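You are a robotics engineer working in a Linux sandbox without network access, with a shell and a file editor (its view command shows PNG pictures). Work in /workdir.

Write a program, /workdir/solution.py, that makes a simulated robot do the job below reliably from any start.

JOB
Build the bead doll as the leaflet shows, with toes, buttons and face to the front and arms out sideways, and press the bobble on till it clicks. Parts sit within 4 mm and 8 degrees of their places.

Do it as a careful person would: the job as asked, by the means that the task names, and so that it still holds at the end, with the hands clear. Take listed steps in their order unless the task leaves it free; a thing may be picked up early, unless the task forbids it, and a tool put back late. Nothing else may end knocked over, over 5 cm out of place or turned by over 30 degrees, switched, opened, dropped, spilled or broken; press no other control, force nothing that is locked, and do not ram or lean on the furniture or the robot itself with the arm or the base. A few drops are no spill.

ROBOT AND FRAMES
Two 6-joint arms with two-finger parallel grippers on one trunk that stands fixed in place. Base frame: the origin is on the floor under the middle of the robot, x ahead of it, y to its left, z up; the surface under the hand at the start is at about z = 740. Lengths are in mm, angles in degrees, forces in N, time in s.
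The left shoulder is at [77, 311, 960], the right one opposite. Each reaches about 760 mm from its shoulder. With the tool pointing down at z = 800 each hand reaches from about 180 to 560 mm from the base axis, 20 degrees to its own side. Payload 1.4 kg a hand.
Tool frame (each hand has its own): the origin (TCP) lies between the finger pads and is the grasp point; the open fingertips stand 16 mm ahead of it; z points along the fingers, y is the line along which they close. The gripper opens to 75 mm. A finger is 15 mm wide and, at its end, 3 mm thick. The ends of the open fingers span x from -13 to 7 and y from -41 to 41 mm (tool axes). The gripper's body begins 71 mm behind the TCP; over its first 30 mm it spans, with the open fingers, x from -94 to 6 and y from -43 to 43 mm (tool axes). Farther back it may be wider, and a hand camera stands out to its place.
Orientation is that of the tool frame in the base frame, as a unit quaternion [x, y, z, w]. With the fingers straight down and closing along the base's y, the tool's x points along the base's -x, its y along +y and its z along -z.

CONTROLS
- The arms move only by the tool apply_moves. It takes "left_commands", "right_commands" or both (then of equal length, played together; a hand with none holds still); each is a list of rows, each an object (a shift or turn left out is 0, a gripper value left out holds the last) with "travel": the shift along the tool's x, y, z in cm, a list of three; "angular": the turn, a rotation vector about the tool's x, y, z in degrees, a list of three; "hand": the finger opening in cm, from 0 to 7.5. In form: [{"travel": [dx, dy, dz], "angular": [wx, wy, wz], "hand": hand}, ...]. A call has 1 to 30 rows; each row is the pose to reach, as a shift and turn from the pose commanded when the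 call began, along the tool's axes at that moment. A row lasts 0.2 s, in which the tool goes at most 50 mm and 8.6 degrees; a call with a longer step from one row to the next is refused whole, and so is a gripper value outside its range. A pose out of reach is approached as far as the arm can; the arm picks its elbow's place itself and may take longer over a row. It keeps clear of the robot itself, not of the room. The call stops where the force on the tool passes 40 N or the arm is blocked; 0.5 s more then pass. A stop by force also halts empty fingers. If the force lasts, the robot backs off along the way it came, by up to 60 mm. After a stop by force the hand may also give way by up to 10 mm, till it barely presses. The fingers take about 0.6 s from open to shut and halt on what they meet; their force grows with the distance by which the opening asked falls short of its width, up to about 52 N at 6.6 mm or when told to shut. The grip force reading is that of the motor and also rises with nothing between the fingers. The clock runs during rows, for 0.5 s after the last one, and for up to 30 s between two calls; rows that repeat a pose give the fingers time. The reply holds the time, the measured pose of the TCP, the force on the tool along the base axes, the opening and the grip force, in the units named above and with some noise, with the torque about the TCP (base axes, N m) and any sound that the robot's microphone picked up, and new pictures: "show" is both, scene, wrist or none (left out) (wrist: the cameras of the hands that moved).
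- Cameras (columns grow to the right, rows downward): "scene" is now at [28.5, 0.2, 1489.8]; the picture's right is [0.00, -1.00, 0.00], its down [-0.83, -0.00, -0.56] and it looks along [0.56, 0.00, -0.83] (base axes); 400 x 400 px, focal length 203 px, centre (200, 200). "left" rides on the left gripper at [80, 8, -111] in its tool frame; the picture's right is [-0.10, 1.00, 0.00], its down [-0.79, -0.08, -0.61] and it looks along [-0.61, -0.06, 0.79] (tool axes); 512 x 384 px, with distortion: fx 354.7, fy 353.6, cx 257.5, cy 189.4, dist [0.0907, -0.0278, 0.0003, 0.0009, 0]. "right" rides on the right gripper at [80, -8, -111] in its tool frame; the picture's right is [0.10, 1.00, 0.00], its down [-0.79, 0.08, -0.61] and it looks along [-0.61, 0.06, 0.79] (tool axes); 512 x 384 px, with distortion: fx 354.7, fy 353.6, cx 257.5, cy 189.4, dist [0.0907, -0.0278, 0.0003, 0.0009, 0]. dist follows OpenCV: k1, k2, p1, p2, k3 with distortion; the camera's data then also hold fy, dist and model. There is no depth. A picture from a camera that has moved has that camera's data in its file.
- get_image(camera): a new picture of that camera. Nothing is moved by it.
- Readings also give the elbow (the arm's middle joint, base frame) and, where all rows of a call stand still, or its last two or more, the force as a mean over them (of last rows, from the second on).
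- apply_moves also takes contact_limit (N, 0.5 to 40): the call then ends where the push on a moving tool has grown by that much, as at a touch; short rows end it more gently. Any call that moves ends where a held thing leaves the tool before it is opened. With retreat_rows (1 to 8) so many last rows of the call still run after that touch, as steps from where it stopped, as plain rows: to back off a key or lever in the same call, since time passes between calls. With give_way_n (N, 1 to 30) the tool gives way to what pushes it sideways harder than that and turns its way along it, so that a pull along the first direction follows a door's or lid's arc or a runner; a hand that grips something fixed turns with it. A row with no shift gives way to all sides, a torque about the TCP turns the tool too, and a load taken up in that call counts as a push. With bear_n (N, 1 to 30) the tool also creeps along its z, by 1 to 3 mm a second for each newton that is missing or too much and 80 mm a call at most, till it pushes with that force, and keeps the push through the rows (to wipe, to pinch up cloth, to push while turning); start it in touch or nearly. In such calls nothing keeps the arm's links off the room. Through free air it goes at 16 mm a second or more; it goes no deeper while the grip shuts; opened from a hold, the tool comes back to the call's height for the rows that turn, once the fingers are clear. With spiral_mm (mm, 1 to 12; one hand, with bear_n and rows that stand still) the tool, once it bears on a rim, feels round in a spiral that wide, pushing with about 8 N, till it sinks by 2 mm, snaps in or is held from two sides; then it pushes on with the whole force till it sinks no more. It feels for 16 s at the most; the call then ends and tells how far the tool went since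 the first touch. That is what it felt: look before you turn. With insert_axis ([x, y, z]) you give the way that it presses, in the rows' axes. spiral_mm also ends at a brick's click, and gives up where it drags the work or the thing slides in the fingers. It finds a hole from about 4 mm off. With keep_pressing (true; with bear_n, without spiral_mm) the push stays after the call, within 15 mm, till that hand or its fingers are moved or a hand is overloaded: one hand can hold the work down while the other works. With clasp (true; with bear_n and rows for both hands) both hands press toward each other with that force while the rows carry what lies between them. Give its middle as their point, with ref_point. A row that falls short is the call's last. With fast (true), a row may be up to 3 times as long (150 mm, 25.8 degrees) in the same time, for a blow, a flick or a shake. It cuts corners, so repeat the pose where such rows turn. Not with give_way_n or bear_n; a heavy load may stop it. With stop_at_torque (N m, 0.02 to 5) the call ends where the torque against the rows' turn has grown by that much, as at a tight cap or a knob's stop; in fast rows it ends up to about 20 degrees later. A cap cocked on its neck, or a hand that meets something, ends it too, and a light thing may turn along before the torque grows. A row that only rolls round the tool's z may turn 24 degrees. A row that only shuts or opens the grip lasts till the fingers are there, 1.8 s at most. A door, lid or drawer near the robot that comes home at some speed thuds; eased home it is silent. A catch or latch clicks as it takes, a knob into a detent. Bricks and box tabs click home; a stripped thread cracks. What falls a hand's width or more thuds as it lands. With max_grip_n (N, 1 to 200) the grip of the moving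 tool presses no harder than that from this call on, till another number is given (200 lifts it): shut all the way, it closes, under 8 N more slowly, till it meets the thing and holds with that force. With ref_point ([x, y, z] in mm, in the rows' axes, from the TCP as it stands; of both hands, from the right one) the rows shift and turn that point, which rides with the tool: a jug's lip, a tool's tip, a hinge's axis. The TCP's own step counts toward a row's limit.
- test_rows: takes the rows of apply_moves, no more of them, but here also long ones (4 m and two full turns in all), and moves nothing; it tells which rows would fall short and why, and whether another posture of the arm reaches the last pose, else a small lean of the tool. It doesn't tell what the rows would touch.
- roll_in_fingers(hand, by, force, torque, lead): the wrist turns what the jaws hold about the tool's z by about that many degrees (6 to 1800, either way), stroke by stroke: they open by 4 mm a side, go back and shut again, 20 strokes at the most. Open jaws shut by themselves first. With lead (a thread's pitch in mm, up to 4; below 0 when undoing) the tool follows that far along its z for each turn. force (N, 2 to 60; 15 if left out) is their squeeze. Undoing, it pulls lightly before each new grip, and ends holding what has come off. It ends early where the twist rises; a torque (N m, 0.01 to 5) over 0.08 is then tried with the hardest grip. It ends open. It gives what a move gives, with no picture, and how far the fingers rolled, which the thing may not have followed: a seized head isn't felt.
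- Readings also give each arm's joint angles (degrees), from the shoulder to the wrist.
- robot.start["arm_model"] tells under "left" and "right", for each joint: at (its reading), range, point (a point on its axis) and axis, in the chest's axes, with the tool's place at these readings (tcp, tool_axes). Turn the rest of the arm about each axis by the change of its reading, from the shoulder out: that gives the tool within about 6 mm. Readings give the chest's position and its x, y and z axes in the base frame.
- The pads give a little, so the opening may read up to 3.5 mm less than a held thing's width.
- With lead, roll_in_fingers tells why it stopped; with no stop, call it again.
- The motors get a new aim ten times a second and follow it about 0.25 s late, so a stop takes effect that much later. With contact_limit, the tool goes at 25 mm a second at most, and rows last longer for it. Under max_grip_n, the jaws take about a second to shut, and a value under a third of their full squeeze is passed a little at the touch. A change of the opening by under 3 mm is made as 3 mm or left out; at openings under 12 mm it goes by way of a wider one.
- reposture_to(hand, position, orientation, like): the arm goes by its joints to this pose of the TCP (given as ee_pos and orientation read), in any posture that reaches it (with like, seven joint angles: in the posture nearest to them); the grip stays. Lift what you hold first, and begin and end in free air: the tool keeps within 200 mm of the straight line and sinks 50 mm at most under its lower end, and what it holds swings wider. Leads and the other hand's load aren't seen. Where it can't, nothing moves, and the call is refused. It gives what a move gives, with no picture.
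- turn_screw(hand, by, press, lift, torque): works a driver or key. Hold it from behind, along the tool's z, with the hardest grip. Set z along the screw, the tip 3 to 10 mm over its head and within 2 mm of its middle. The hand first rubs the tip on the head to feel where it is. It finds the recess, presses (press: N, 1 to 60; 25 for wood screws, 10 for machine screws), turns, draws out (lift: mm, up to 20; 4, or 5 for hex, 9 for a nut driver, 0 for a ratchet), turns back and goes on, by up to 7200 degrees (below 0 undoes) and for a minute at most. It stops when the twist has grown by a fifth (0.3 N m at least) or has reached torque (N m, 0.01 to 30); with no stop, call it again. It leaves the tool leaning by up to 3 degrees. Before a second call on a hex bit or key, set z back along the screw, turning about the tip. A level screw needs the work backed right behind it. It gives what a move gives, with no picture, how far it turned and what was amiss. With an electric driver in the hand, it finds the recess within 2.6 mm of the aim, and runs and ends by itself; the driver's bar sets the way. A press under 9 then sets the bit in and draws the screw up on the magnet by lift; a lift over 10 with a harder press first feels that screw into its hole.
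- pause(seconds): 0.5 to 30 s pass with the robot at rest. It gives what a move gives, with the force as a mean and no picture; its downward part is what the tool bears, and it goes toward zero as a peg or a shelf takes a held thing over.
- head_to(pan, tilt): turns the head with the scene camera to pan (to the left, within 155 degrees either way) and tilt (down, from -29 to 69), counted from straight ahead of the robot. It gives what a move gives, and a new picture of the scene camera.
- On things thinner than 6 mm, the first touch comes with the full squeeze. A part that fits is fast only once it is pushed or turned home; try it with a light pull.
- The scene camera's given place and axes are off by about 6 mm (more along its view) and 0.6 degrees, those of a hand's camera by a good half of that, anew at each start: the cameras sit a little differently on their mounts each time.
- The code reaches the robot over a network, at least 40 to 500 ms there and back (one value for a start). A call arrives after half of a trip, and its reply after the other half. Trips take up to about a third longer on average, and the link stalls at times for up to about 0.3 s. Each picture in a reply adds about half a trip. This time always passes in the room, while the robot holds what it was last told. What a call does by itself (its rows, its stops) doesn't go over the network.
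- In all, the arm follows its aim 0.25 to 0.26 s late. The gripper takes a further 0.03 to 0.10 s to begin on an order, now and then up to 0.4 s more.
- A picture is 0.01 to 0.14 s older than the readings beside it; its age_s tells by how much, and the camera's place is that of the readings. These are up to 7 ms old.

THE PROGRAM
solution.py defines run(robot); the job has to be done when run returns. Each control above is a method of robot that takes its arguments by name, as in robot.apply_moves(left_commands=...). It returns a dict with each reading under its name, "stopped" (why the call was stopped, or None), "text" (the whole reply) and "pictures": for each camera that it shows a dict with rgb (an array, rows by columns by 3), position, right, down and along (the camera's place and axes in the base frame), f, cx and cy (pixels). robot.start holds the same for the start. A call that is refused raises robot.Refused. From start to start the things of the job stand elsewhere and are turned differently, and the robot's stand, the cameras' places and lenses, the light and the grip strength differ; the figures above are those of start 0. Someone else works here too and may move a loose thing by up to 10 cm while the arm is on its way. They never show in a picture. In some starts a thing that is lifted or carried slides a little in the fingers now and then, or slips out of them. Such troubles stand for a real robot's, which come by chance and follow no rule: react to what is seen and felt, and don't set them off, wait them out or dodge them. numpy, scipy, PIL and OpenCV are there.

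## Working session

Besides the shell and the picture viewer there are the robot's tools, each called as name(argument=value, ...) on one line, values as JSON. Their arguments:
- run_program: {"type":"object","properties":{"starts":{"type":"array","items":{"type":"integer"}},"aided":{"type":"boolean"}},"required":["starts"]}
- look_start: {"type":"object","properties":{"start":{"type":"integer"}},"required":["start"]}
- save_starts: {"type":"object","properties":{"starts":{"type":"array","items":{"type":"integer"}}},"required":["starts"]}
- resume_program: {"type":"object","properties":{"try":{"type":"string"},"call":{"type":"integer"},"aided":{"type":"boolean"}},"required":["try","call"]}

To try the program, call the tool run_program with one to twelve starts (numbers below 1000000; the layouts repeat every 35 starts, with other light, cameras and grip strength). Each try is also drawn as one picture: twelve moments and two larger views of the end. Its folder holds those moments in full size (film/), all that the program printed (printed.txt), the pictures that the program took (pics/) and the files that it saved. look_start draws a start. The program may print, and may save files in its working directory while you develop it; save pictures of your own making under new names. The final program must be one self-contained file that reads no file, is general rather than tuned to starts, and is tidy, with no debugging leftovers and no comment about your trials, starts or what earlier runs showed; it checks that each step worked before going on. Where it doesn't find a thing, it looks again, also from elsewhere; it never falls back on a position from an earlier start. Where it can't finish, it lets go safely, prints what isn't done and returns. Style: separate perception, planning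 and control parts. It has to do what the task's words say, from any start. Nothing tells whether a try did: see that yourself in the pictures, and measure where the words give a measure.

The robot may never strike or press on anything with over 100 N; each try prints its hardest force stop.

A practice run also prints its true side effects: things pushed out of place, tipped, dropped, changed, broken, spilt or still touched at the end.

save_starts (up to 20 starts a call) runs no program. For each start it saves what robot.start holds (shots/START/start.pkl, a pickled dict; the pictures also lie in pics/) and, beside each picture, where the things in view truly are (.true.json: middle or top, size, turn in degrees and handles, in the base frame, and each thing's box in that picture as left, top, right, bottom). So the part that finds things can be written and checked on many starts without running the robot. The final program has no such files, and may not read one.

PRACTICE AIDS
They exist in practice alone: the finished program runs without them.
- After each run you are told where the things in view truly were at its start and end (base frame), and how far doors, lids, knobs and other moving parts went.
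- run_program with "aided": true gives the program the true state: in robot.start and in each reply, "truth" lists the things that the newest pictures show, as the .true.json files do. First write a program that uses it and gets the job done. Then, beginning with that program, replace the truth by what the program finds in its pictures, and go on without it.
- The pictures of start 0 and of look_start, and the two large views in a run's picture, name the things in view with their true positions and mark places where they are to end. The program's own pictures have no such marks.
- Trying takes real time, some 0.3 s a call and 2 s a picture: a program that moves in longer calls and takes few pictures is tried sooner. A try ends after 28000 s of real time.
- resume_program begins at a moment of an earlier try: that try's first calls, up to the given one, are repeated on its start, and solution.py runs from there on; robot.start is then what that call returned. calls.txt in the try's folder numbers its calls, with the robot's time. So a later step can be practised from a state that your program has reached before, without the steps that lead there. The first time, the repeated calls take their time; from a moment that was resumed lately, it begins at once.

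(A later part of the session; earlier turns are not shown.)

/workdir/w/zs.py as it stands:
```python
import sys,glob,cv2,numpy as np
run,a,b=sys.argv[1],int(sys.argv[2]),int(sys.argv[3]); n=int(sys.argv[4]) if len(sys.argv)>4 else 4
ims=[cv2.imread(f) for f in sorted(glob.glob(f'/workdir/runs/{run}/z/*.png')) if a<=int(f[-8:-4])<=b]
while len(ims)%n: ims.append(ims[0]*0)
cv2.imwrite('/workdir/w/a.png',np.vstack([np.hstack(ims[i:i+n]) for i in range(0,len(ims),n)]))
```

View /workdir/w/a.png

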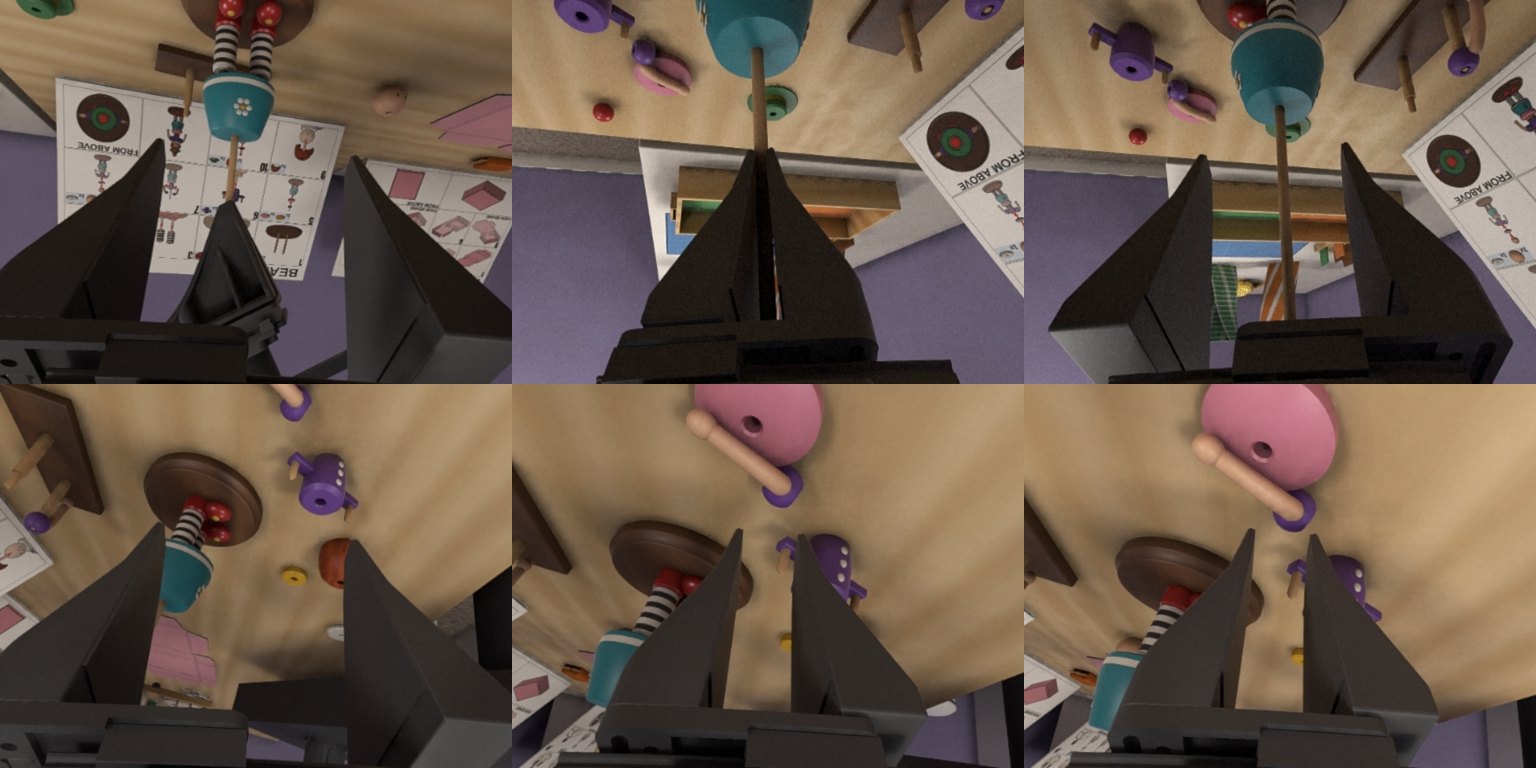

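View /workdir/w/b.png

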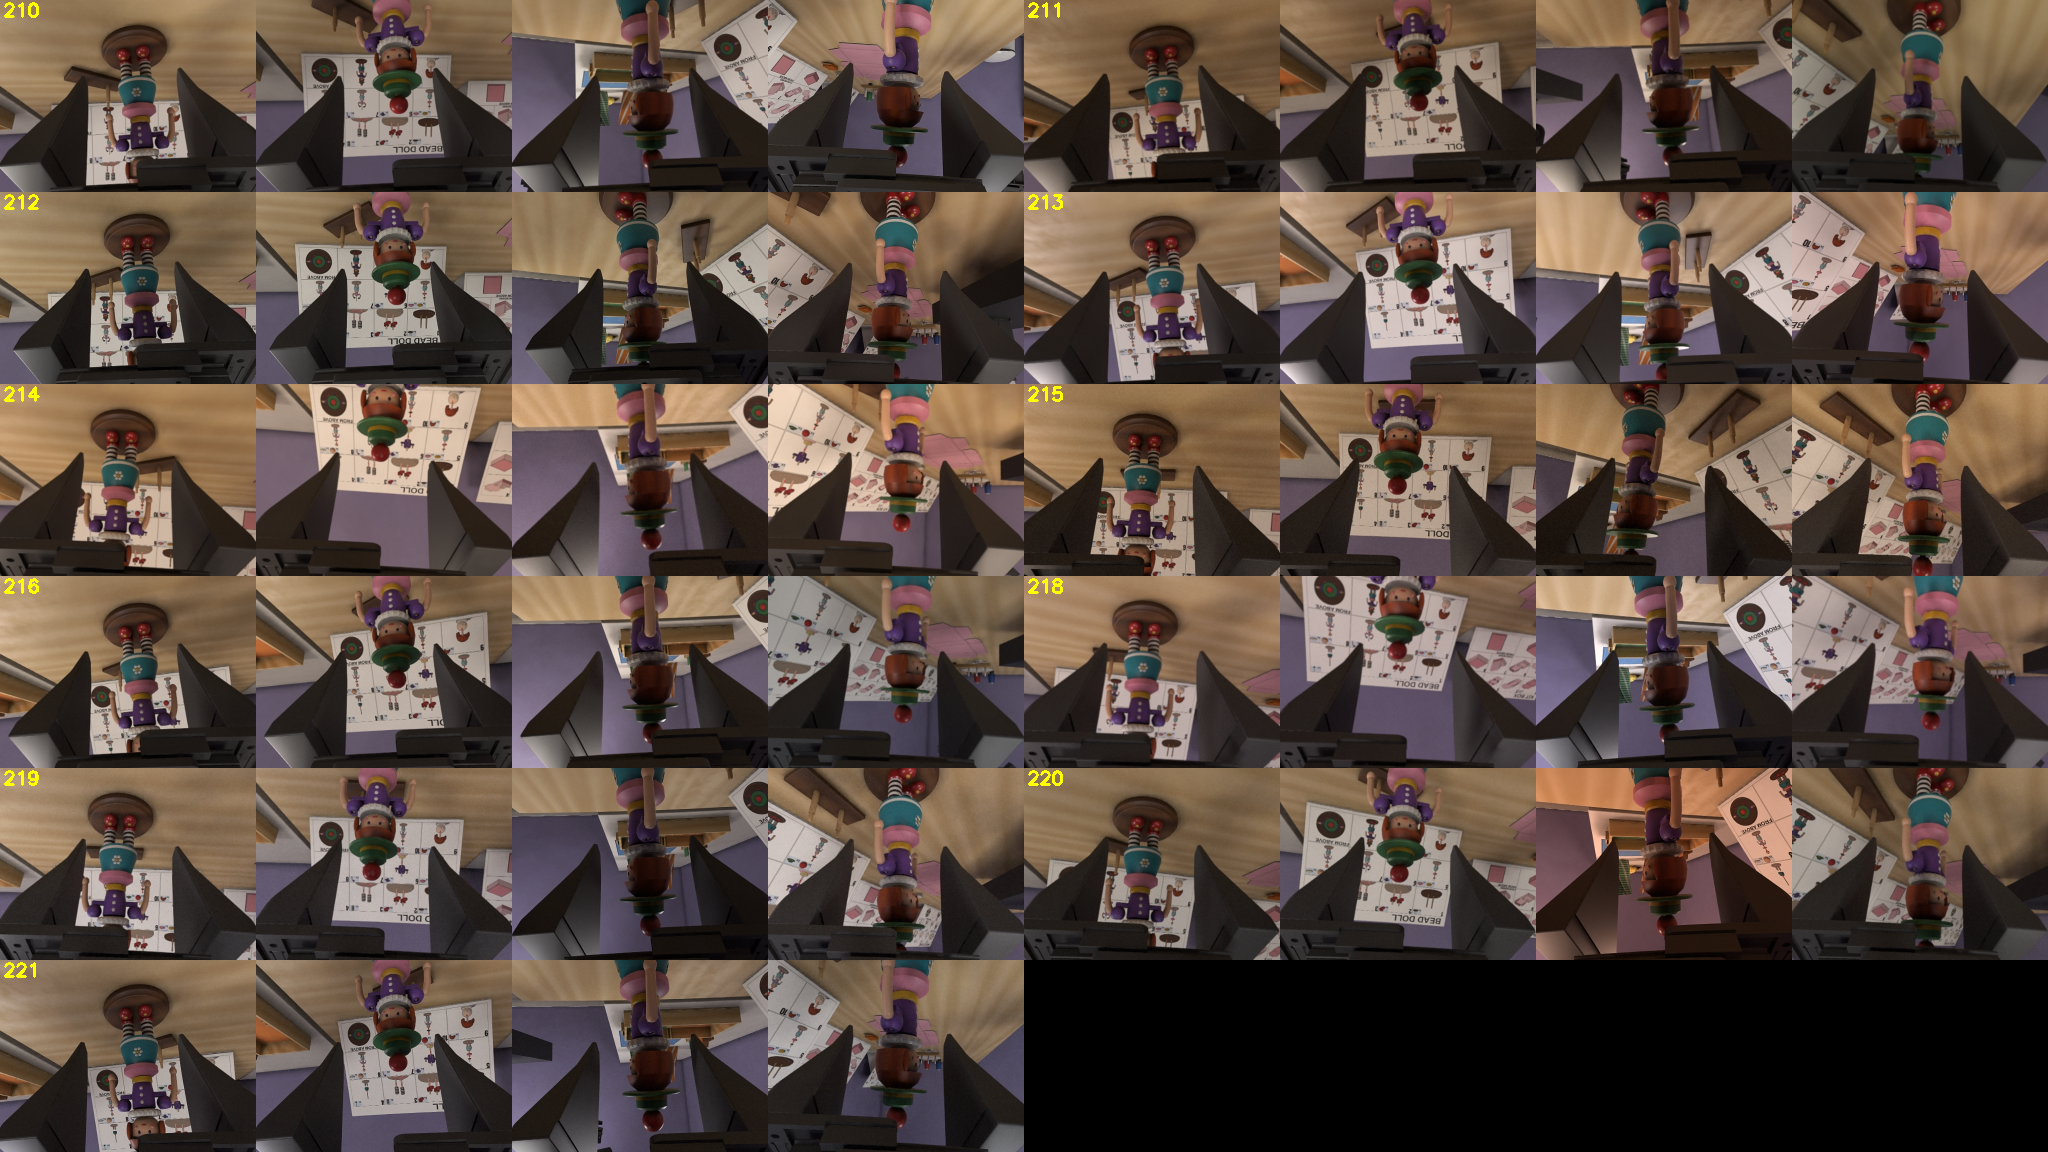

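```bash
cd /workdir; cat > solution.py <<'E'
import sys; sys.path.insert(0,'/workdir/w')
import dev
def run(robot):
    dev.run(robot, dict(stop='sash'))
E
```

```text
(no output)
```

run_program(starts=[217,252,287,322,246,281,278,313], aided=true)

```text
start 217: the program ran to its end; ended at 875 s after 427 calls; force stops 0; side effects: none; picture: runs/040_start217/film.png
truly, at the start (base frame, mm): doll plinth middle [463.0, 126.0, 783.0], turned -54.0 degrees; doll shoe middle [307.0, -22.0, 747.0], turned 64.0 degrees; striped doll stocking middle [353.0, -112.0, 758.0], turned -52.0 degrees; doll shoe middle [398.0, -56.0, 747.0], turned 49.0 degrees; striped doll stocking middle [349.0, 263.0, 758.0], turned -64.0 degrees; doll skirt middle [454.0, 255.0, 827.0], turned -13.0 degrees; doll flounce middle [510.0, -26.0, 747.0], turned -48.0 degrees; doll sash middle [332.0, 135.0, 744.0], turned -102.0 degrees; doll bodice middle [426.0, 12.0, 758.0], turned 5.0 degrees; doll arm middle [501.0, -11.0, 753.0], turned -67.0 degrees; doll arm middle [559.0, 219.0, 780.0], turned 119.0 degrees; doll ruff middle [193.0, 178.0, 744.0], turned -71.0 degrees; doll head middle [425.0, 344.0, 756.0], turned -68.0 degrees; doll wig middle [334.0, 67.0, 757.0], turned -15.0 degrees; doll hat middle [613.0, 20.0, 748.0], turned -26.0 degrees; hat bobble middle [501.0, -114.0, 749.0], turned 97.0 degrees
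truly, at the end (base frame, mm): doll plinth middle [463.0, 126.0, 783.0], turned -54.0 degrees; doll skirt middle [464.0, 126.0, 894.0], turned -54.0 degrees; doll flounce middle [464.0, 126.0, 854.0], turned -33.0 degrees; doll bodice middle [426.0, 12.0, 758.0], turned 5.0 degrees; doll arm middle [381.0, -92.0, 748.0], turned -67.0 degrees; doll ruff middle [193.0, 178.0, 744.0], turned -71.0 degrees; doll head middle [425.0, 344.0, 756.0], turned -68.0 degrees; doll wig middle [334.0, 67.0, 757.0], turned -15.0 degrees; doll hat middle [613.0, 20.0, 748.0], turned -26.0 degrees; hat bobble middle [501.0, -114.0, 749.0], turned 97.0 degrees; arm rest middle [576.0, 190.0, 773.0], turned -61.0 degrees; bead doll leaflet middle [729.0, 319.0, 873.0], turned -54.0 degrees; pink kit box lid flap middle [363.0, 475.0, 741.0], turned to 0.0 degrees (shut 90.0, open 0.0)
truly, parts that move: pink kit box right lid wing turns from 90 (shut) to 0 (open) degrees: 0 at the start, 0 to 0 on the way, 0 at the end; pink kit box lid turns from 90 (shut) to 0 (open) degrees: 0 at the start, 0 to 0 on the way, 0 at the end; pink kit box right back ear turns from 90 (shut) to 0 (open) degrees: 0 at the start, 0 to 0 on the way, 0 at the end; pink kit box lid flap turns from 90 (shut) to 0 (open) degrees: 0 at the start, 0 to 0 on the way, 0 at the end

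start 252: the program ran to its end; ended at 707 s after 347 calls; force stops 0; side effects: none; picture: runs/040_start252/film.png
truly, at the start (base frame, mm): doll plinth middle [463.0, 126.0, 783.0], turned -54.0 degrees; doll shoe middle [307.0, -22.0, 747.0], turned 64.0 degrees; striped doll stocking middle [353.0, -112.0, 758.0], turned -52.0 degrees; doll shoe middle [398.0, -56.0, 747.0], turned 49.0 degrees; striped doll stocking middle [349.0, 263.0, 758.0], turned -64.0 degrees; doll skirt middle [454.0, 255.0, 827.0], turned -13.0 degrees; doll flounce middle [510.0, -26.0, 747.0], turned -48.0 degrees; doll sash middle [332.0, 135.0, 744.0], turned -102.0 degrees; doll bodice middle [426.0, 12.0, 758.0], turned 5.0 degrees; doll arm middle [501.0, -11.0, 753.0], turned -67.0 degrees; doll arm middle [559.0, 219.0, 780.0], turned 119.0 degrees; doll ruff middle [193.0, 178.0, 744.0], turned -71.0 degrees; doll head middle [425.0, 344.0, 756.0], turned -68.0 degrees; doll wig middle [334.0, 67.0, 757.0], turned -15.0 degrees; doll hat middle [613.0, 19.0, 748.0], turned -26.0 degrees; hat bobble middle [501.0, -114.0, 749.0], turned 97.0 degrees
truly, at the end (base frame, mm): doll plinth middle [463.0, 126.0, 783.0], turned -54.0 degrees; doll shoe middle [464.0, 108.0, 763.0], turned -52.0 degrees; striped doll stocking middle [454.0, 138.0, 789.0], turned -27.0 degrees; doll skirt middle [463.0, 126.0, 894.0], turned -54.0 degrees; doll flounce middle [511.0, -27.0, 747.0], turned -48.0 degrees; doll sash middle [332.0, 135.0, 744.0], turned -102.0 degrees; doll bodice middle [426.0, 12.0, 758.0], turned 5.0 degrees; doll arm middle [502.0, -10.0, 752.0], turned -57.0 degrees; doll arm middle [559.0, 219.0, 780.0], turned 119.0 degrees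; doll ruff middle [193.0, 178.0, 744.0], turned -71.0 degrees; doll head middle [425.0, 344.0, 756.0], turned -68.0 degrees; doll wig middle [334.0, 67.0, 757.0], turned -15.0 degrees; doll hat middle [613.0, 19.0, 748.0], turned -26.0 degrees; hat bobble middle [501.0, -114.0, 749.0], turned 97.0 degrees; pink kit box right lid wing middle [240.0, 493.0, 741.0], turned to 0.0 degrees (shut 90.0, open 0.0); pink kit box right back ear middle [173.0, 567.0, 741.0], turned to 0.0 degrees (shut 90.0, open 0.0)
truly, parts that move: pink kit box right lid wing turns from 90 (shut) to 0 (open) degrees: 0 at the start, 0 to 0 on the way, 0 at the end; pink kit box lid turns from 90 (shut) to 0 (open) degrees: 0 at the start, 0 to 0 on the way, 0 at the end; pink kit box right back ear turns from 90 (shut) to 0 (open) degrees: 0 at the start, 0 to 0 on the way, 0 at the end; pink kit box lid flap turns from 90 (shut) to 0 (open) degrees: 0 at the start, 0 to 0 on the way, 0 at the end
Giving up: there is no way to put the arm aside.
undone ['flounce', 'sash', 'bodice', 'arm', 'ruff', 'head', 'wig', 'hat', 'bobble']

start 287: the program ran to its end; ended at 1220 s after 558 calls; force stops 0; side effects: none; picture: runs/040_start287/film.png
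truly, at the start (base frame, mm): doll plinth middle [463.0, 126.0, 783.0], turned -54.0 degrees; doll shoe middle [307.0, -22.0, 747.0], turned 64.0 degrees; striped doll stocking middle [353.0, -112.0, 758.0], turned -52.0 degrees; doll shoe middle [398.0, -56.0, 747.0], turned 49.0 degrees; striped doll stocking middle [349.0, 263.0, 758.0], turned -64.0 degrees; doll skirt middle [454.0, 255.0, 827.0], turned -13.0 degrees; doll flounce middle [510.0, -26.0, 747.0], turned -48.0 degrees; doll sash middle [332.0, 135.0, 744.0], turned -102.0 degrees; doll bodice middle [426.0, 12.0, 758.0], turned 5.0 degrees; doll arm middle [501.0, -11.0, 753.0], turned -67.0 degrees; doll arm middle [559.0, 219.0, 780.0], turned 119.0 degrees; doll ruff middle [193.0, 178.0, 744.0], turned -71.0 degrees; doll head middle [425.0, 344.0, 756.0], turned -68.0 degrees; doll wig middle [334.0, 67.0, 757.0], turned -15.0 degrees; doll hat middle [613.0, 20.0, 748.0], turned -26.0 degrees; hat bobble middle [501.0, -114.0, 749.0], turned 97.0 degrees
truly, at the end (base frame, mm): doll plinth middle [463.0, 126.0, 783.0], turned -54.0 degrees; doll skirt middle [464.0, 126.0, 894.0], turned -55.0 degrees; doll flounce middle [464.0, 126.0, 854.0], turned -26.0 degrees; doll sash middle [332.0, 135.0, 744.0], turned -102.0 degrees; doll bodice middle [423.0, 16.0, 758.0], turned 8.0 degrees; doll arm middle [352.0, -116.0, 748.0], turned -151.0 degrees; doll arm middle [559.0, 219.0, 780.0], turned 119.0 degrees; doll ruff middle [193.0, 178.0, 744.0], turned -71.0 degrees; doll head middle [425.0, 344.0, 756.0], turned -68.0 degrees; doll wig middle [334.0, 67.0, 757.0], turned -15.0 degrees; doll hat middle [613.0, 20.0, 748.0], turned -26.0 degrees; arm rest middle [576.0, 190.0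, 773.0], turned -61.0 degrees; bead doll leaflet middle [729.0, 319.0, 873.0], turned -54.0 degrees; pink kit box lid flap middle [363.0, 475.0, 741.0], turned to 0.0 degrees (shut 90.0, open 0.0)
truly, parts that move: pink kit box right lid wing turns from 90 (shut) to 0 (open) degrees: 0 at the start, 0 to 0 on the way, 0 at the end; pink kit box lid flap turns from 90 (shut) to 0 (open) degrees: 0 at the start, 0 to 0 on the way, 0 at the end; pink kit box right back ear turns from 90 (shut) to 0 (open) degrees: 0 at the start, 0 to 0 on the way, 0 at the end; pink kit box lid turns from 90 (shut) to 0 (open) degrees: 0 at the start, 0 to 0 on the way, 0 at the end

start 322: the program ran to its end; ended at 1112 s after 498 calls; force stops 0; side effects: none; picture: runs/040_start322/film.png
truly, at the start (base frame, mm): doll plinth middle [463.0, 126.0, 783.0], turned -54.0 degrees; doll shoe middle [307.0, -22.0, 747.0], turned 64.0 degrees; striped doll stocking middle [353.0, -112.0, 758.0], turned -52.0 degrees; doll shoe middle [398.0, -56.0, 747.0], turned 49.0 degrees; striped doll stocking middle [349.0, 263.0, 758.0], turned -64.0 degrees; doll skirt middle [454.0, 255.0, 827.0], turned -13.0 degrees; doll flounce middle [510.0, -26.0, 747.0], turned -48.0 degrees; doll sash middle [332.0, 135.0, 744.0], turned -102.0 degrees; doll bodice middle [426.0, 12.0, 758.0], turned 5.0 degrees; doll arm middle [501.0, -11.0, 753.0], turned -67.0 degrees; doll arm middle [559.0, 219.0, 780.0], turned 119.0 degrees; doll ruff middle [193.0, 178.0, 744.0], turned -71.0 degrees; doll head middle [425.0, 344.0, 756.0], turned -68.0 degrees; doll wig middle [334.0, 67.0, 757.0], turned -15.0 degrees; doll hat middle [613.0, 20.0, 748.0], turned -26.0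 degrees; hat bobble middle [501.0, -114.0, 749.0], turned 97.0 degrees
truly, at the end (base frame, mm): doll plinth middle [463.0, 126.0, 783.0], turned -54.0 degrees; doll skirt middle [463.0, 126.0, 894.0], turned -54.0 degrees; doll flounce middle [463.0, 126.0, 854.0], turned -56.0 degrees; doll sash middle [332.0, 135.0, 744.0], turned -102.0 degrees; doll bodice middle [426.0, 12.0, 758.0], turned 5.0 degrees; doll arm middle [380.0, -101.0, 748.0], turned -86.0 degrees; doll ruff middle [193.0, 178.0, 744.0], turned -71.0 degrees; doll head middle [425.0, 344.0, 756.0], turned -68.0 degrees; doll wig middle [334.0, 67.0, 757.0], turned -15.0 degrees; doll hat middle [613.0, 20.0, 748.0], turned -26.0 degrees; arm rest middle [576.0, 190.0, 773.0], turned -61.0 degrees; bead doll leaflet middle [729.0, 319.0, 873.0], turned -54.0 degrees; pink kit box lid flap middle [363.0, 475.0, 741.0], turned to 0.0 degrees (shut 90.0, open 0.0)
truly, parts that move: pink kit box right lid wing turns from 90 (shut) to 0 (open) degrees: 0 at the start, 0 to 0 on the way, 0 at the end; pink kit box lid flap turns from 90 (shut) to 0 (open) degrees: 0 at the start, 0 to 0 on the way, 0 at the end

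start 246: the program ran to its end; ended at 979 s after 454 calls; force stops 0; side effects: none; picture: runs/040_start246/film.png
truly, at the start (base frame, mm): doll plinth middle [504.0, 31.0, 783.0], turned -101.0 degrees; doll shoe middle [313.0, -101.0, 747.0], turned -42.0 degrees; doll shoe middle [376.0, -37.0, 747.0], turned -99.0 degrees; striped doll stocking middle [411.0, 95.0, 758.0], turned -59.0 degrees; doll skirt middle [570.0, 158.0, 827.0], turned 20.0 degrees; doll flounce middle [549.0, -112.0, 747.0], turned -99.0 degrees; doll sash middle [360.0, 63.0, 744.0], turned -166.0 degrees; doll bodice middle [400.0, -208.0, 758.0], turned -180.0 degrees; doll arm middle [554.0, -109.0, 762.0], turned -32.0 degrees; doll arm middle [653.0, 1.0, 780.0], turned 92.0 degrees; doll ruff middle [355.0, 148.0, 744.0], turned 58.0 degrees; doll head middle [422.0, 192.0, 756.0], turned -77.0 degrees; doll wig middle [456.0, 347.0, 757.0], turned 15.0 degrees; doll hat middle [425.0, -115.0, 748.0], turned 45.0 degrees; hat bobble middle [356.0, -125.0, 749.0], turned 129.0 degrees; fabric box middle [593.0, -440.0, 765.0], turned -99.0 degrees
truly, at the end (base frame, mm): doll plinth middle [504.0, 31.0, 783.0], turned -100.0 degrees; doll skirt middle [504.0, 31.0, 894.0], turned 79.0 degrees; doll flounce middle [505.0, 31.0, 854.0], turned -98.0 degrees; doll sash middle [360.0, 63.0, 744.0], turned -166.0 degrees; doll bodice middle [400.0, -208.0, 758.0], turned -180.0 degrees; doll arm middle [653.0, 1.0, 780.0], turned 92.0 degrees; doll ruff middle [355.0, 148.0, 744.0], turned 58.0 degrees; doll head middle [422.0, 192.0, 756.0], turned -77.0 degrees; doll wig middle [456.0, 347.0, 757.0], turned 15.0 degrees; doll hat middle [425.0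, -115.0, 748.0], turned 45.0 degrees; arm rest middle [654.0, -33.0, 773.0], turned -88.0 degrees; bead doll leaflet middle [847.0, -43.0, 873.0], turned -99.0 degrees
truly, parts that move: pink kit box right lid wing turns from 90 (shut) to 0 (open) degrees: 0 at the start, 0 to 0 on the way, 0 at the end; pink kit box lid flap turns from 90 (shut) to 0 (open) degrees: 0 at the start, 0 to 0 on the way, 0 at the end; pink kit box lid turns from 90 (shut) to 0 (open) degrees: 0 at the start, 0 to 0 on the way, 0 at the end

start 281: the program ran to its end; ended at 835 s after 450 calls; force stops 0; side effects: none; picture: runs/040_start281/film.png
truly, at the start (base frame, mm): doll plinth middle [504.0, 31.0, 783.0], turned -101.0 degrees; doll shoe middle [313.0, -101.0, 747.0], turned -42.0 degrees; doll shoe middle [376.0, -37.0, 747.0], turned -99.0 degrees; striped doll stocking middle [411.0, 95.0, 758.0], turned -59.0 degrees; doll skirt middle [570.0, 158.0, 827.0], turned 20.0 degrees; doll flounce middle [549.0, -112.0, 747.0], turned -99.0 degrees; doll sash middle [360.0, 63.0, 744.0], turned -166.0 degrees; doll bodice middle [400.0, -208.0, 758.0], turned -180.0 degrees; doll arm middle [554.0, -109.0, 762.0], turned -32.0 degrees; doll arm middle [653.0, 1.0, 780.0], turned 92.0 degrees; doll ruff middle [355.0, 148.0, 744.0], turned 58.0 degrees; doll head middle [422.0, 192.0, 756.0], turned -77.0 degrees; doll wig middle [456.0, 347.0, 757.0], turned 15.0 degrees; doll hat middle [425.0, -115.0, 748.0], turned 45.0 degrees; hat bobble middle [356.0, -125.0, 749.0], turned 129.0 degrees; arm rest middle [654.0, -33.0, 773.0], turned -88.0 degrees
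truly, at the end (base frame, mm): doll plinth middle [504.0, 31.0, 783.0], turned -101.0 degrees; doll skirt middle [505.0, 32.0, 894.0], turned 79.0 degrees; doll flounce middle [504.0, 32.0, 854.0], turned -74.0 degrees; doll bodice middle [400.0, -208.0, 758.0], turned -180.0 degrees; doll arm middle [653.0, 1.0, 780.0], turned 92.0 degrees; doll ruff middle [355.0, 148.0, 744.0], turned 58.0 degrees; doll head middle [422.0, 192.0, 756.0], turned -77.0 degrees; doll wig middle [456.0, 347.0, 757.0], turned 15.0 degrees; doll hat middle [425.0, -115.0, 748.0], turned 45.0 degrees; arm rest middle [654.0, -33.0, 773.0], turned -88.0 degrees; bead doll leaflet middle [847.0, -43.0, 873.0], turned -99.0 degrees; pink kit box lid flap middle [699.0, 326.0, 741.0], turned to 0.0 degrees (shut 90.0, open 0.0)
truly, parts that move: pink kit box right lid wing turns from 90 (shut) to 0 (open) degrees: 0 at the start, 0 to 0 on the way, 0 at the end; pink kit box lid flap turns from 90 (shut) to 0 (open) degrees: 0 at the start, 0 to 0 on the way, 0 at the end; pink kit box lid turns from 90 (shut) to 0 (open) degrees: 0 at the start, 0 to 0 on the way, 0 at the end

start 278: the program ran to its end; ended at 1089 s after 480 calls; force stops 0; side effects: none; picture: runs/040_start278/film.png
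truly, at the start (base frame, mm): doll plinth middle [363.0, 176.0, 783.0], turned -54.0 degrees; doll shoe middle [294.0, -82.0, 747.0], turned 9.0 degrees; doll shoe middle [205.0, 66.0, 747.0], turned 43.0 degrees; doll skirt middle [176.0, 360.0, 827.0], turned 2.0 degrees; doll flounce middle [467.0, 109.0, 747.0], turned -54.0 degrees; doll bodice middle [419.0, 21.0, 758.0], turned -141.0 degrees; doll arm middle [470.0, 118.0, 762.0], turned -6.0 degrees; doll arm middle [451.0, 292.0, 780.0], turned 111.0 degrees; doll ruff middle [198.0, 190.0, 744.0], turned -99.0 degrees; doll head middle [338.0, 29.0, 756.0], turned 56.0 degrees; doll wig middle [314.0, 336.0, 757.0], turned -92.0 degrees; doll hat middle [552.0, 83.0, 748.0], turned -55.0 degrees; hat bobble middle [278.0, 3.0, 749.0], turned 136.0 degrees; arm rest middle [463.0, 260.0, 773.0], turned -69.0 degrees; bead doll leaflet middle [629.0, 369.0, 873.0], turned -54.0 degrees; pink kit box right lid wing middle [139.0, 543.0, 741.0], turned to 0.0 degrees (shut 90.0, open 0.0)
truly, at the end (base frame, mm): doll plinth middle [363.0, 176.0, 783.0], turned -54.0 degrees; doll skirt middle [362.0, 176.0, 894.0], turned -54.0 degrees; doll flounce middle [362.0, 176.0, 854.0], turned -67.0 degrees; doll sash middle [282.0, 442.0, 744.0], turned -102.0 degrees; doll bodice middle [419.0, 21.0, 758.0], turned -141.0 degrees; doll arm middle [375.0, 344.0, 748.0], turned 57.0 degrees; doll arm middle [451.0, 292.0, 780.0], turned 111.0 degrees; doll ruff middle [198.0, 190.0, 744.0], turned -99.0 degrees; doll head middle [338.0, 29.0, 756.0], turned 56.0 degrees; doll wig middle [314.0, 336.0, 757.0], turned -92.0 degrees; doll hat middle [552.0, 83.0, 748.0], turned -55.0 degrees; arm rest middle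 [463.0, 260.0, 773.0], turned -69.0 degrees; pink kit box lid flap middle [263.0, 525.0, 741.0], turned to 0.0 degrees (shut 90.0, open 0.0); pink kit box lid middle [210.0, 598.0, 741.0], turned to 0.0 degrees (shut 90.0, open 0.0); bead doll leaflet middle [629.0, 369.0, 873.0], turned -54.0 degrees; pink kit box left lid wing middle [285.0, 649.0, 741.0], turned to 0.0 degrees (shut 90.0, open 0.0)
truly, parts that move: pink kit box right lid wing turns from 90 (shut) to 0 (open) degrees: 0 at the start, 0 to 0 on the way, 0 at the end; pink kit box lid turns from 90 (shut) to 0 (open) degrees: 0 at the start, 0 to 0 on the way, 0 at the end; pink kit box right back ear turns from 90 (shut) to 0 (open) degrees: 0 at the start, 0 to 0 on the way, 0 at the end; pink kit box lid flap turns from 90 (shut) to 0 (open) degrees: 0 at the start, 0 to 0 on the way, 0 at the end; pink kit box left lid wing turns from 90 (shut) to 0 (open) degrees: 0 at the start, 0 to 0 on the way, 0 at the end

start 313: the program ran to its end; ended at 973 s after 478 calls; force stops 0; side effects: none; picture: runs/040_start313/film.png
truly, at the start (base frame, mm): doll plinth middle [363.0, 176.0, 783.0], turned -54.0 degrees; doll shoe middle [294.0, -82.0, 747.0], turned 9.0 degrees; striped doll stocking middle [258.0, 201.0, 758.0], turned 140.0 degrees; doll shoe middle [205.0, 66.0, 747.0], turned 43.0 degrees; doll skirt middle [176.0, 360.0, 827.0], turned 2.0 degrees; doll flounce middle [467.0, 109.0, 747.0], turned -54.0 degrees; doll sash middle [282.0, 441.0, 744.0], turned -102.0 degrees; doll bodice middle [419.0, 21.0, 758.0], turned -141.0 degrees; doll arm middle [470.0, 118.0, 762.0], turned -6.0 degrees; doll arm middle [451.0, 292.0, 780.0], turned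 111.0 degrees; doll ruff middle [198.0, 190.0, 744.0], turned -99.0 degrees; doll head middle [338.0, 28.0, 756.0], turned 56.0 degrees; doll wig middle [314.0, 336.0, 757.0], turned -92.0 degrees; doll hat middle [552.0, 83.0, 748.0], turned -55.0 degrees; hat bobble middle [278.0, 3.0, 749.0], turned 136.0 degrees; arm rest middle [463.0, 260.0, 773.0], turned -69.0 degrees
truly, at the end (base frame, mm): doll plinth middle [363.0, 176.0, 783.0], turned -54.0 degrees; doll skirt middle [363.0, 176.0, 894.0], turned -54.0 degrees; doll flounce middle [362.0, 175.0, 854.0], turned -54.0 degrees; doll sash middle [282.0, 441.0, 744.0], turned -102.0 degrees; doll bodice middle [419.0, 21.0, 758.0], turned -141.0 degrees; doll arm middle [359.0, -47.0, 748.0], turned -94.0 degrees; doll arm middle [451.0, 292.0, 780.0], turned 111.0 degrees; doll ruff middle [198.0, 190.0, 744.0], turned -99.0 degrees; doll head middle [338.0, 28.0, 756.0], turned 56.0 degrees; doll wig middle [314.0, 336.0, 757.0], turned -92.0 degrees; doll hat middle [552.0, 83.0, 748.0], turned -55.0 degrees; arm rest middle [463.0, 260.0, 773.0], turned -69.0 degrees; pink kit box lid flap middle [264.0, 525.0, 741.0], turned to 0.0 degrees (shut 90.0, open 0.0); pink kit box lid middle [211.0, 598.0, 741.0], turned to 0.0 degrees (shut 90.0, open 0.0); pink kit box left lid wing middle [285.0, 649.0, 741.0], turned to 0.0 degrees (shut 90.0, open 0.0); bead doll leaflet middle [629.0, 369.0, 873.0], turned -54.0 degrees
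truly, parts that move: pink kit box lid flap turns from 90 (shut) to 0 (open) degrees: 0 at the start, 0 to 0 on the way, 0 at the end; pink kit box lid turns from 90 (shut) to 0 (open) degrees: 0 at the start, 0 to 0 on the way, 0 at the end; pink kit box left lid wing turns from 90 (shut) to 0 (open) degrees: 0 at the start, 0 to 0 on the way, 0 at the end; pink kit box right back ear turns from 90 (shut) to 0 (open) degrees: 0 at the start, 0 to 0 on the way, 0 at the end; pink kit box back wall turns from 90 (shut) to 0 (open) degrees: -0 at the start, -0 to -0 on the way, -0 at the end; pink kit box right lid wing turns from 90 (shut) to 0 (open) degrees: 0 at the start, 0 to 0 on the way, 0 at the end
```

```bash
cd /workdir; cp w/sol_039.py solution.py; for s in 217 252 287 322; do echo "#### $s"; awk '/===== flounce/{f=1} f' runs/040_start$s/log.txt | grep -v " look " | cut -c1-210 | awk '!/no way to put/ || c++<1' | head -16; done; ls runs/040_start252/*.pkl; python w/zs.py 040_start252 300 360 6
```

```text
#### 217
[325] ===== flounce cpu 91 wall 625 pics 78 mem 266
[325] plan arm est [489.2  -6.9 748.3] y-33.3 t78.6 | true [501.0, -11.0, 753.0] y-67 t81 | left w17.2 h-56p32>h-56p32 cost 12.0 drop 0.0 to [359.  -90.2 749.1]
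[342] before closing arm est [489.3  -7.9 748.1] y-44.8 t78.7 | true [501.0, -11.0, 753.0] y-67 t81
[344] closed arm est [488.8  -8.2 748. ] y-44.8 t78.7 | true [500.0, -10.0, 757.0] y-70 t103 | w14.8 inhand [ 0.6  6.4 14.8]
[349] lifted arm est [487.5  -7.4 782.3] y-44.8 t79.1 | true [499.0, -10.0, 792.0] y-71 t103 | w14.8 inhand [ 0.6  6.4 14.7]
[349] plan arm est [487.5  -7.4 782.3] y-44.8 t79.1 | true [499.0, -10.0, 792.0] y-71 t103 | w14.8 inhand [ 0.6  6.4 14.7] | left w17.2 h-65p31>h-65p31 cost 3.5 drop 0.0 to [359.8 -89.  749.1]
[351] hover arm est [356.8 -89.1 783.3] y-47.0 t83.7 | true [367.0, -91.0, 792.0] y-70 t102 | plinth est [464.9 127.2] y-54.0 true [463.0, 126.0] y-54 t0 | w14.8 inhand [-0.2  6.7 14.2]
[358] lowered arm est [360.  -88.1 751. ] y-44.1 t79.6 | true [371.0, -90.0, 760.0] y-66 t98 | plinth est [464.9 127.2] y-54.0 true [463.0, 126.0] y-54 t0 | w14.8 inhand [-0.2  6.7 14.2]
[364] released arm est [368.9 -86.2 750.8] y-93.8 t95.9 | true [381.0, -92.0, 748.0] y-67 t95 | plinth est [464.9 127.2] y-54.0 true [463.0, 126.0] y-54 t0
[364] plan flounce est [512.1 -24.8 740. ] y-0.0 t0.1 | true [511.  -27.  739.7] y-48 t0 | left w49.7 h-40p45>h-24p45 cost 2.8 drop 36.0 to [465.2 127.4 847.3]
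[375] before closing flounce est [512.1 -24.9 740. ] y-0.0 t0.1 | true [511.  -27.  739.7] y-48 t0
[377] closed flounce est [511.7 -25.6 740.2] y0.2 t0.6 | true [510.  -27.  740.7] y-48 t0 | w50.5 inhand [ 6.5  0.  17.2]
[377] plan flounce est [511.7 -25.6 740.2] y0.2 t0.6 | true [510.  -27.  740.7] y-48 t0 | w50.5 inhand [ 6.5  0.  17.2] | left w49.7 h-40p45>h-24p44 cost 2.2 drop 36.0 to [465.2 127.3 847.4]
[381] lifted flounce est [510.6 -24.7 772.3] y0.9 t0.7 | true [509.  -26.  772.7] y-48 t0 | w50.5 inhand [ 6.   0.  17.7]
[381] plan flounce est [510.6 -24.7 772.3] y0.9 t0.7 | true [509.  -26.  772.7] y-48 t0 | w50.5 inhand [ 6.   0.  17.7] | left w49.7 h-40p45>h-25p44 cost 2.2 drop 36.0 to [465.2 127.3 847.3]
[383] hover flounce est [ 463.6  128.2 1011.9] y16.2 t0.4 | true [ 461.   127.  1011.7] y-33 t0 | plinth est [464.9 127.1] y-54.0 true [463.0, 126.0] y-54 t0 | w50.5 inhand [ 5.9 -0.  18. ]
#### 252
[324] ===== flounce cpu 87 wall 596 pics 78 mem 264
[324] plan arm est [488.2  -5.4 748.6] y-29.8 t81.6 | true [501.0, -11.0, 753.0] y-67 t81 | right w17.2 h125p13>h65p13 cost 14.7 drop 0.0 to [321.1 -12.8 749.5]
[340] trouble  the arm is not as it was
[344] plan arm est [488.9  -8.2 749.6] y109.6 t93.4 | true [502.0, -10.0, 752.0] y-56 t76 None
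[344] trouble  there is no way to put the arm aside
[344] plan arm est [488.9  -8.2 749.6] y109.6 t93.4 | true [502.0, -10.0, 752.0] y-56 t76 None
[344] plan arm est [488.9  -8.2 749.6] y109.6 t93.4 | true [502.0, -10.0, 752.0] y-56 t76 None
[344] plan arm est [488.9  -8.2 749.6] y109.6 t93.4 | true [502.0, -10.0, 752.0] y-56 t76 None
[344] plan arm est [488.9  -8.2 749.6] y109.6 t93.4 | true [502.0, -10.0, 752.0] y-56 t76 None
[344] plan arm est [488.9  -8.2 749.6] y109.6 t93.4 | true [502.0, -10.0, 752.0] y-56 t76 None
[344] plan arm est [488.9  -8.2 749.6] y109.6 t93.4 | true [502.0, -10.0, 752.0] y-56 t76 None
[344] plan arm est [488.9  -8.2 749.6] y109.6 t93.4 | true [502.0, -10.0, 752.0] y-56 t76 None
[344] plan arm est [488.9  -8.2 749.6] y109.6 t93.4 | true [502.0, -10.0, 752.0] y-56 t76 None
[344] plan arm est [488.9  -8.2 749.6] y109.6 t93.4 | true [502.0, -10.0, 752.0] y-56 t76 None
[344] plan arm est [488.9  -8.2 749.6] y109.6 t93.4 | true [502.0, -10.0, 752.0] y-56 t76 None
[344] plan arm est [488.9  -8.2 749.6] y109.6 t93.4 | true [502.0, -10.0, 752.0] y-56 t76 None
#### 287
[434] ===== flounce cpu 123 wall 823 pics 96 mem 264
[434] plan arm est [490.   -1.5 748.6] y-30.5 t81.4 | true [501.0, -11.0, 753.0] y-67 t81 | right w17.2 h125p13>h65p13 cost 14.4 drop 0.0 to [321.1 -12.8 749.5]
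[463] before closing arm est [491.3  -2.2 748. ] y-28.0 t83.5 | true [501.0, -11.0, 752.0] y-62 t80
[465] closed arm est [491.9  -2.1 748.3] y-28.1 t82.8 | true [502.0, -11.0, 753.0] y-63 t81 | w18.3 inhand [ 4.4 -6.5 14.5]
[469] lifted arm est [494.1  -2.4 785.1] y-28.7 t83.9 | true [504.0, -11.0, 790.0] y-65 t82 | w18.3 inhand [ 4.6 -6.4 14.3]
[469] plan arm est [494.1  -2.4 785.1] y-28.7 t83.9 | true [504.0, -11.0, 790.0] y-65 t82 | w18.3 inhand [ 4.6 -6.4 14.3] | right w17.2 h129p15>h41p16 cost 3.6 drop 0.0 to [369.4 -89.  749.7]
[471] hover arm est [364.7 -88.8 785.2] y-116.3 t83.6 | true [359.0, -108.0, 789.0] y-152 t82 | plinth est [466.4 132.3] y-53.3 true [463.0, 126.0] y-54 t0 | w18.3 inhand [ 4.8 -6.5 13.9]
[478] lowered arm est [368.8 -89.4 751.4] y-117.6 t83.1 | true [363.0, -108.0, 756.0] y-153 t82 | plinth est [466.4 132.3] y-53.3 true [463.0, 126.0] y-54 t0 | w18.3 inhand [ 4.9 -6.5 13.7]
[486] released arm est [369.1 -89.4 749.7] y-117.6 t83.1 | true [352.0, -116.0, 748.0] y-151 t95 | plinth est [466.6 132.5] y-53.3 true [463.0, 126.0] y-54 t0
[486] search  {'arm': 1} [array([364.8, -95.4, 755. ])]
[497] plan flounce est [515.3 -19.2 739.9] y-0.0 t0.1 | true [511.  -27.  739.7] y-48 t0 | left w49.7 h-40p45>h-13p45 cost 2.8 drop 36.0 to [467.1 132.5 847. ]
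[512] before closing flounce est [515.5 -19.  740. ] y-0.0 t0.1 | true [511.  -27.  739.7] y-48 t0
[514] closed flounce est [515.4 -19.1 740. ] y-0.0 t0.1 | true [516.  -32.  740.7] y-63 t1 | w47.1 inhand [ 7.   0.  16.7]
[514] plan flounce est [515.4 -19.1 740. ] y-0.0 t0.1 | true [516.  -32.  740.7] y-63 t1 | w47.1 inhand [ 7.   0.  16.7] | left w49.7 h-40p45>h-13p45 cost 2.3 drop 36.0 to [467.3 132.7 846.9]
[518] lifted flounce est [517.3 -20.6 776.2] y-0.6 t1.0 | true [515.  -31.  775.7] y-63 t1 | w47.1 inhand [ 3.6  0.2 17.5]
[518] plan flounce est [517.3 -20.6 776.2] y-0.6 t1.0 | true [515.  -31.  775.7] y-63 t1 | w47.1 inhand [ 3.6  0.2 17.5] | left w49.7 h-40p45>h-3p45 cost 2.2 drop 36.0 to [467.3 132.7 846.9]
#### 322
[350] ===== flounce cpu 99 wall 682 pics 78 mem 265
[350] plan arm est [490.1  -7.2 748.5] y-37.8 t80.2 | true [501.0, -11.0, 753.0] y-67 t81 | left w17.2 h-59p22>h-89p22 cost 13.7 drop 0.0 to [362.8 -87.6 749.3]
[387] before closing arm est [490.2  -7.  748.6] y-35.8 t80.5 | true [501.0, -11.0, 753.0] y-67 t81
[389] closed arm est [490.4  -6.8 748.6] y-35.8 t80.4 | true [501.0, -8.0, 759.0] y-65 t102 | w14.7 inhand [-0.3  6.4 16.6]
[394] lifted arm est [491.7  -9.4 787.1] y-35.5 t83.5 | true [501.0, -9.0, 796.0] y-65 t103 | w14.7 inhand [-2.4  6.5 15.9]
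[394] plan arm est [491.7  -9.4 787.1] y-35.5 t83.5 | true [501.0, -9.0, 796.0] y-65 t103 | w14.7 inhand [-2.4  6.5 15.9] | left w17.2 h-58p24>h-86p20 cost 3.5 drop 0.0 to [362.6 -87.7 749.4]
[396] hover arm est [364.5 -88.1 785.6] y-65.5 t80.5 | true [373.0, -94.0, 794.0] y-91 t101 | plinth est [465.7 127.1] y-53.8 true [463.0, 126.0] y-54 t0 | w14.7 inhand [-2.4  6.6 15.7]
[404] lowered arm est [362.8 -87.3 750.4] y-65.7 t80.6 | true [370.0, -94.0, 762.0] y-92 t100 | plinth est [465.7 127.1] y-53.8 true [463.0, 126.0] y-54 t0 | w14.7 inhand [-2.4  6.6 15.7]
[410] released arm est [370.1 -90.2 751.2] y-110.9 t95.1 | true [380.0, -101.0, 748.0] y-86 t95 | plinth est [465.7 127.1] y-53.8 true [463.0, 126.0] y-54 t0
[410] plan flounce est [513.2 -24.9 740. ] y0.0 t0.1 | true [511.  -27.  739.7] y-48 t0 | left w49.7 h-40p45>h-4p45 cost 2.8 drop 36.0 to [465.4 127.6 847.3]
[423] before closing flounce est [513.2 -24.9 740. ] y0.0 t0.1 | true [511.  -27.  739.7] y-48 t0
[425] closed flounce est [513.  -25.3 740.2] y0.1 t0.5 | true [511.  -28.  740.7] y-49 t0 | w50.4 inhand [ 6.9  0.1 16.8]
[425] plan flounce est [513.  -25.3 740.2] y0.1 t0.5 | true [511.  -28.  740.7] y-49 t0 | w50.4 inhand [ 6.9  0.1 16.8] | left w49.7 h-40p45>h-4p45 cost 2.3 drop 36.0 to [465.4 127.6 847.3]
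[428] trouble  the left arm was stopped: stopped in row 7 (left hand): the held thing left the tool; the commanded pose is now the measured one
[428] trouble  the flounce has slipped out of the fingers
[428] search  {'flounce': 1} [array([512.4, -25.7, 747.3])]
runs/040_start252/none_344.pkl
runs/040_start252/replies.pkl
runs/040_start252/state_155_stocking.pkl
runs/040_start252/state_276_skirt.pkl
runs/040_start252/state_324_flounce.pkl
runs/040_start252/state_34_shoe.pkl
```

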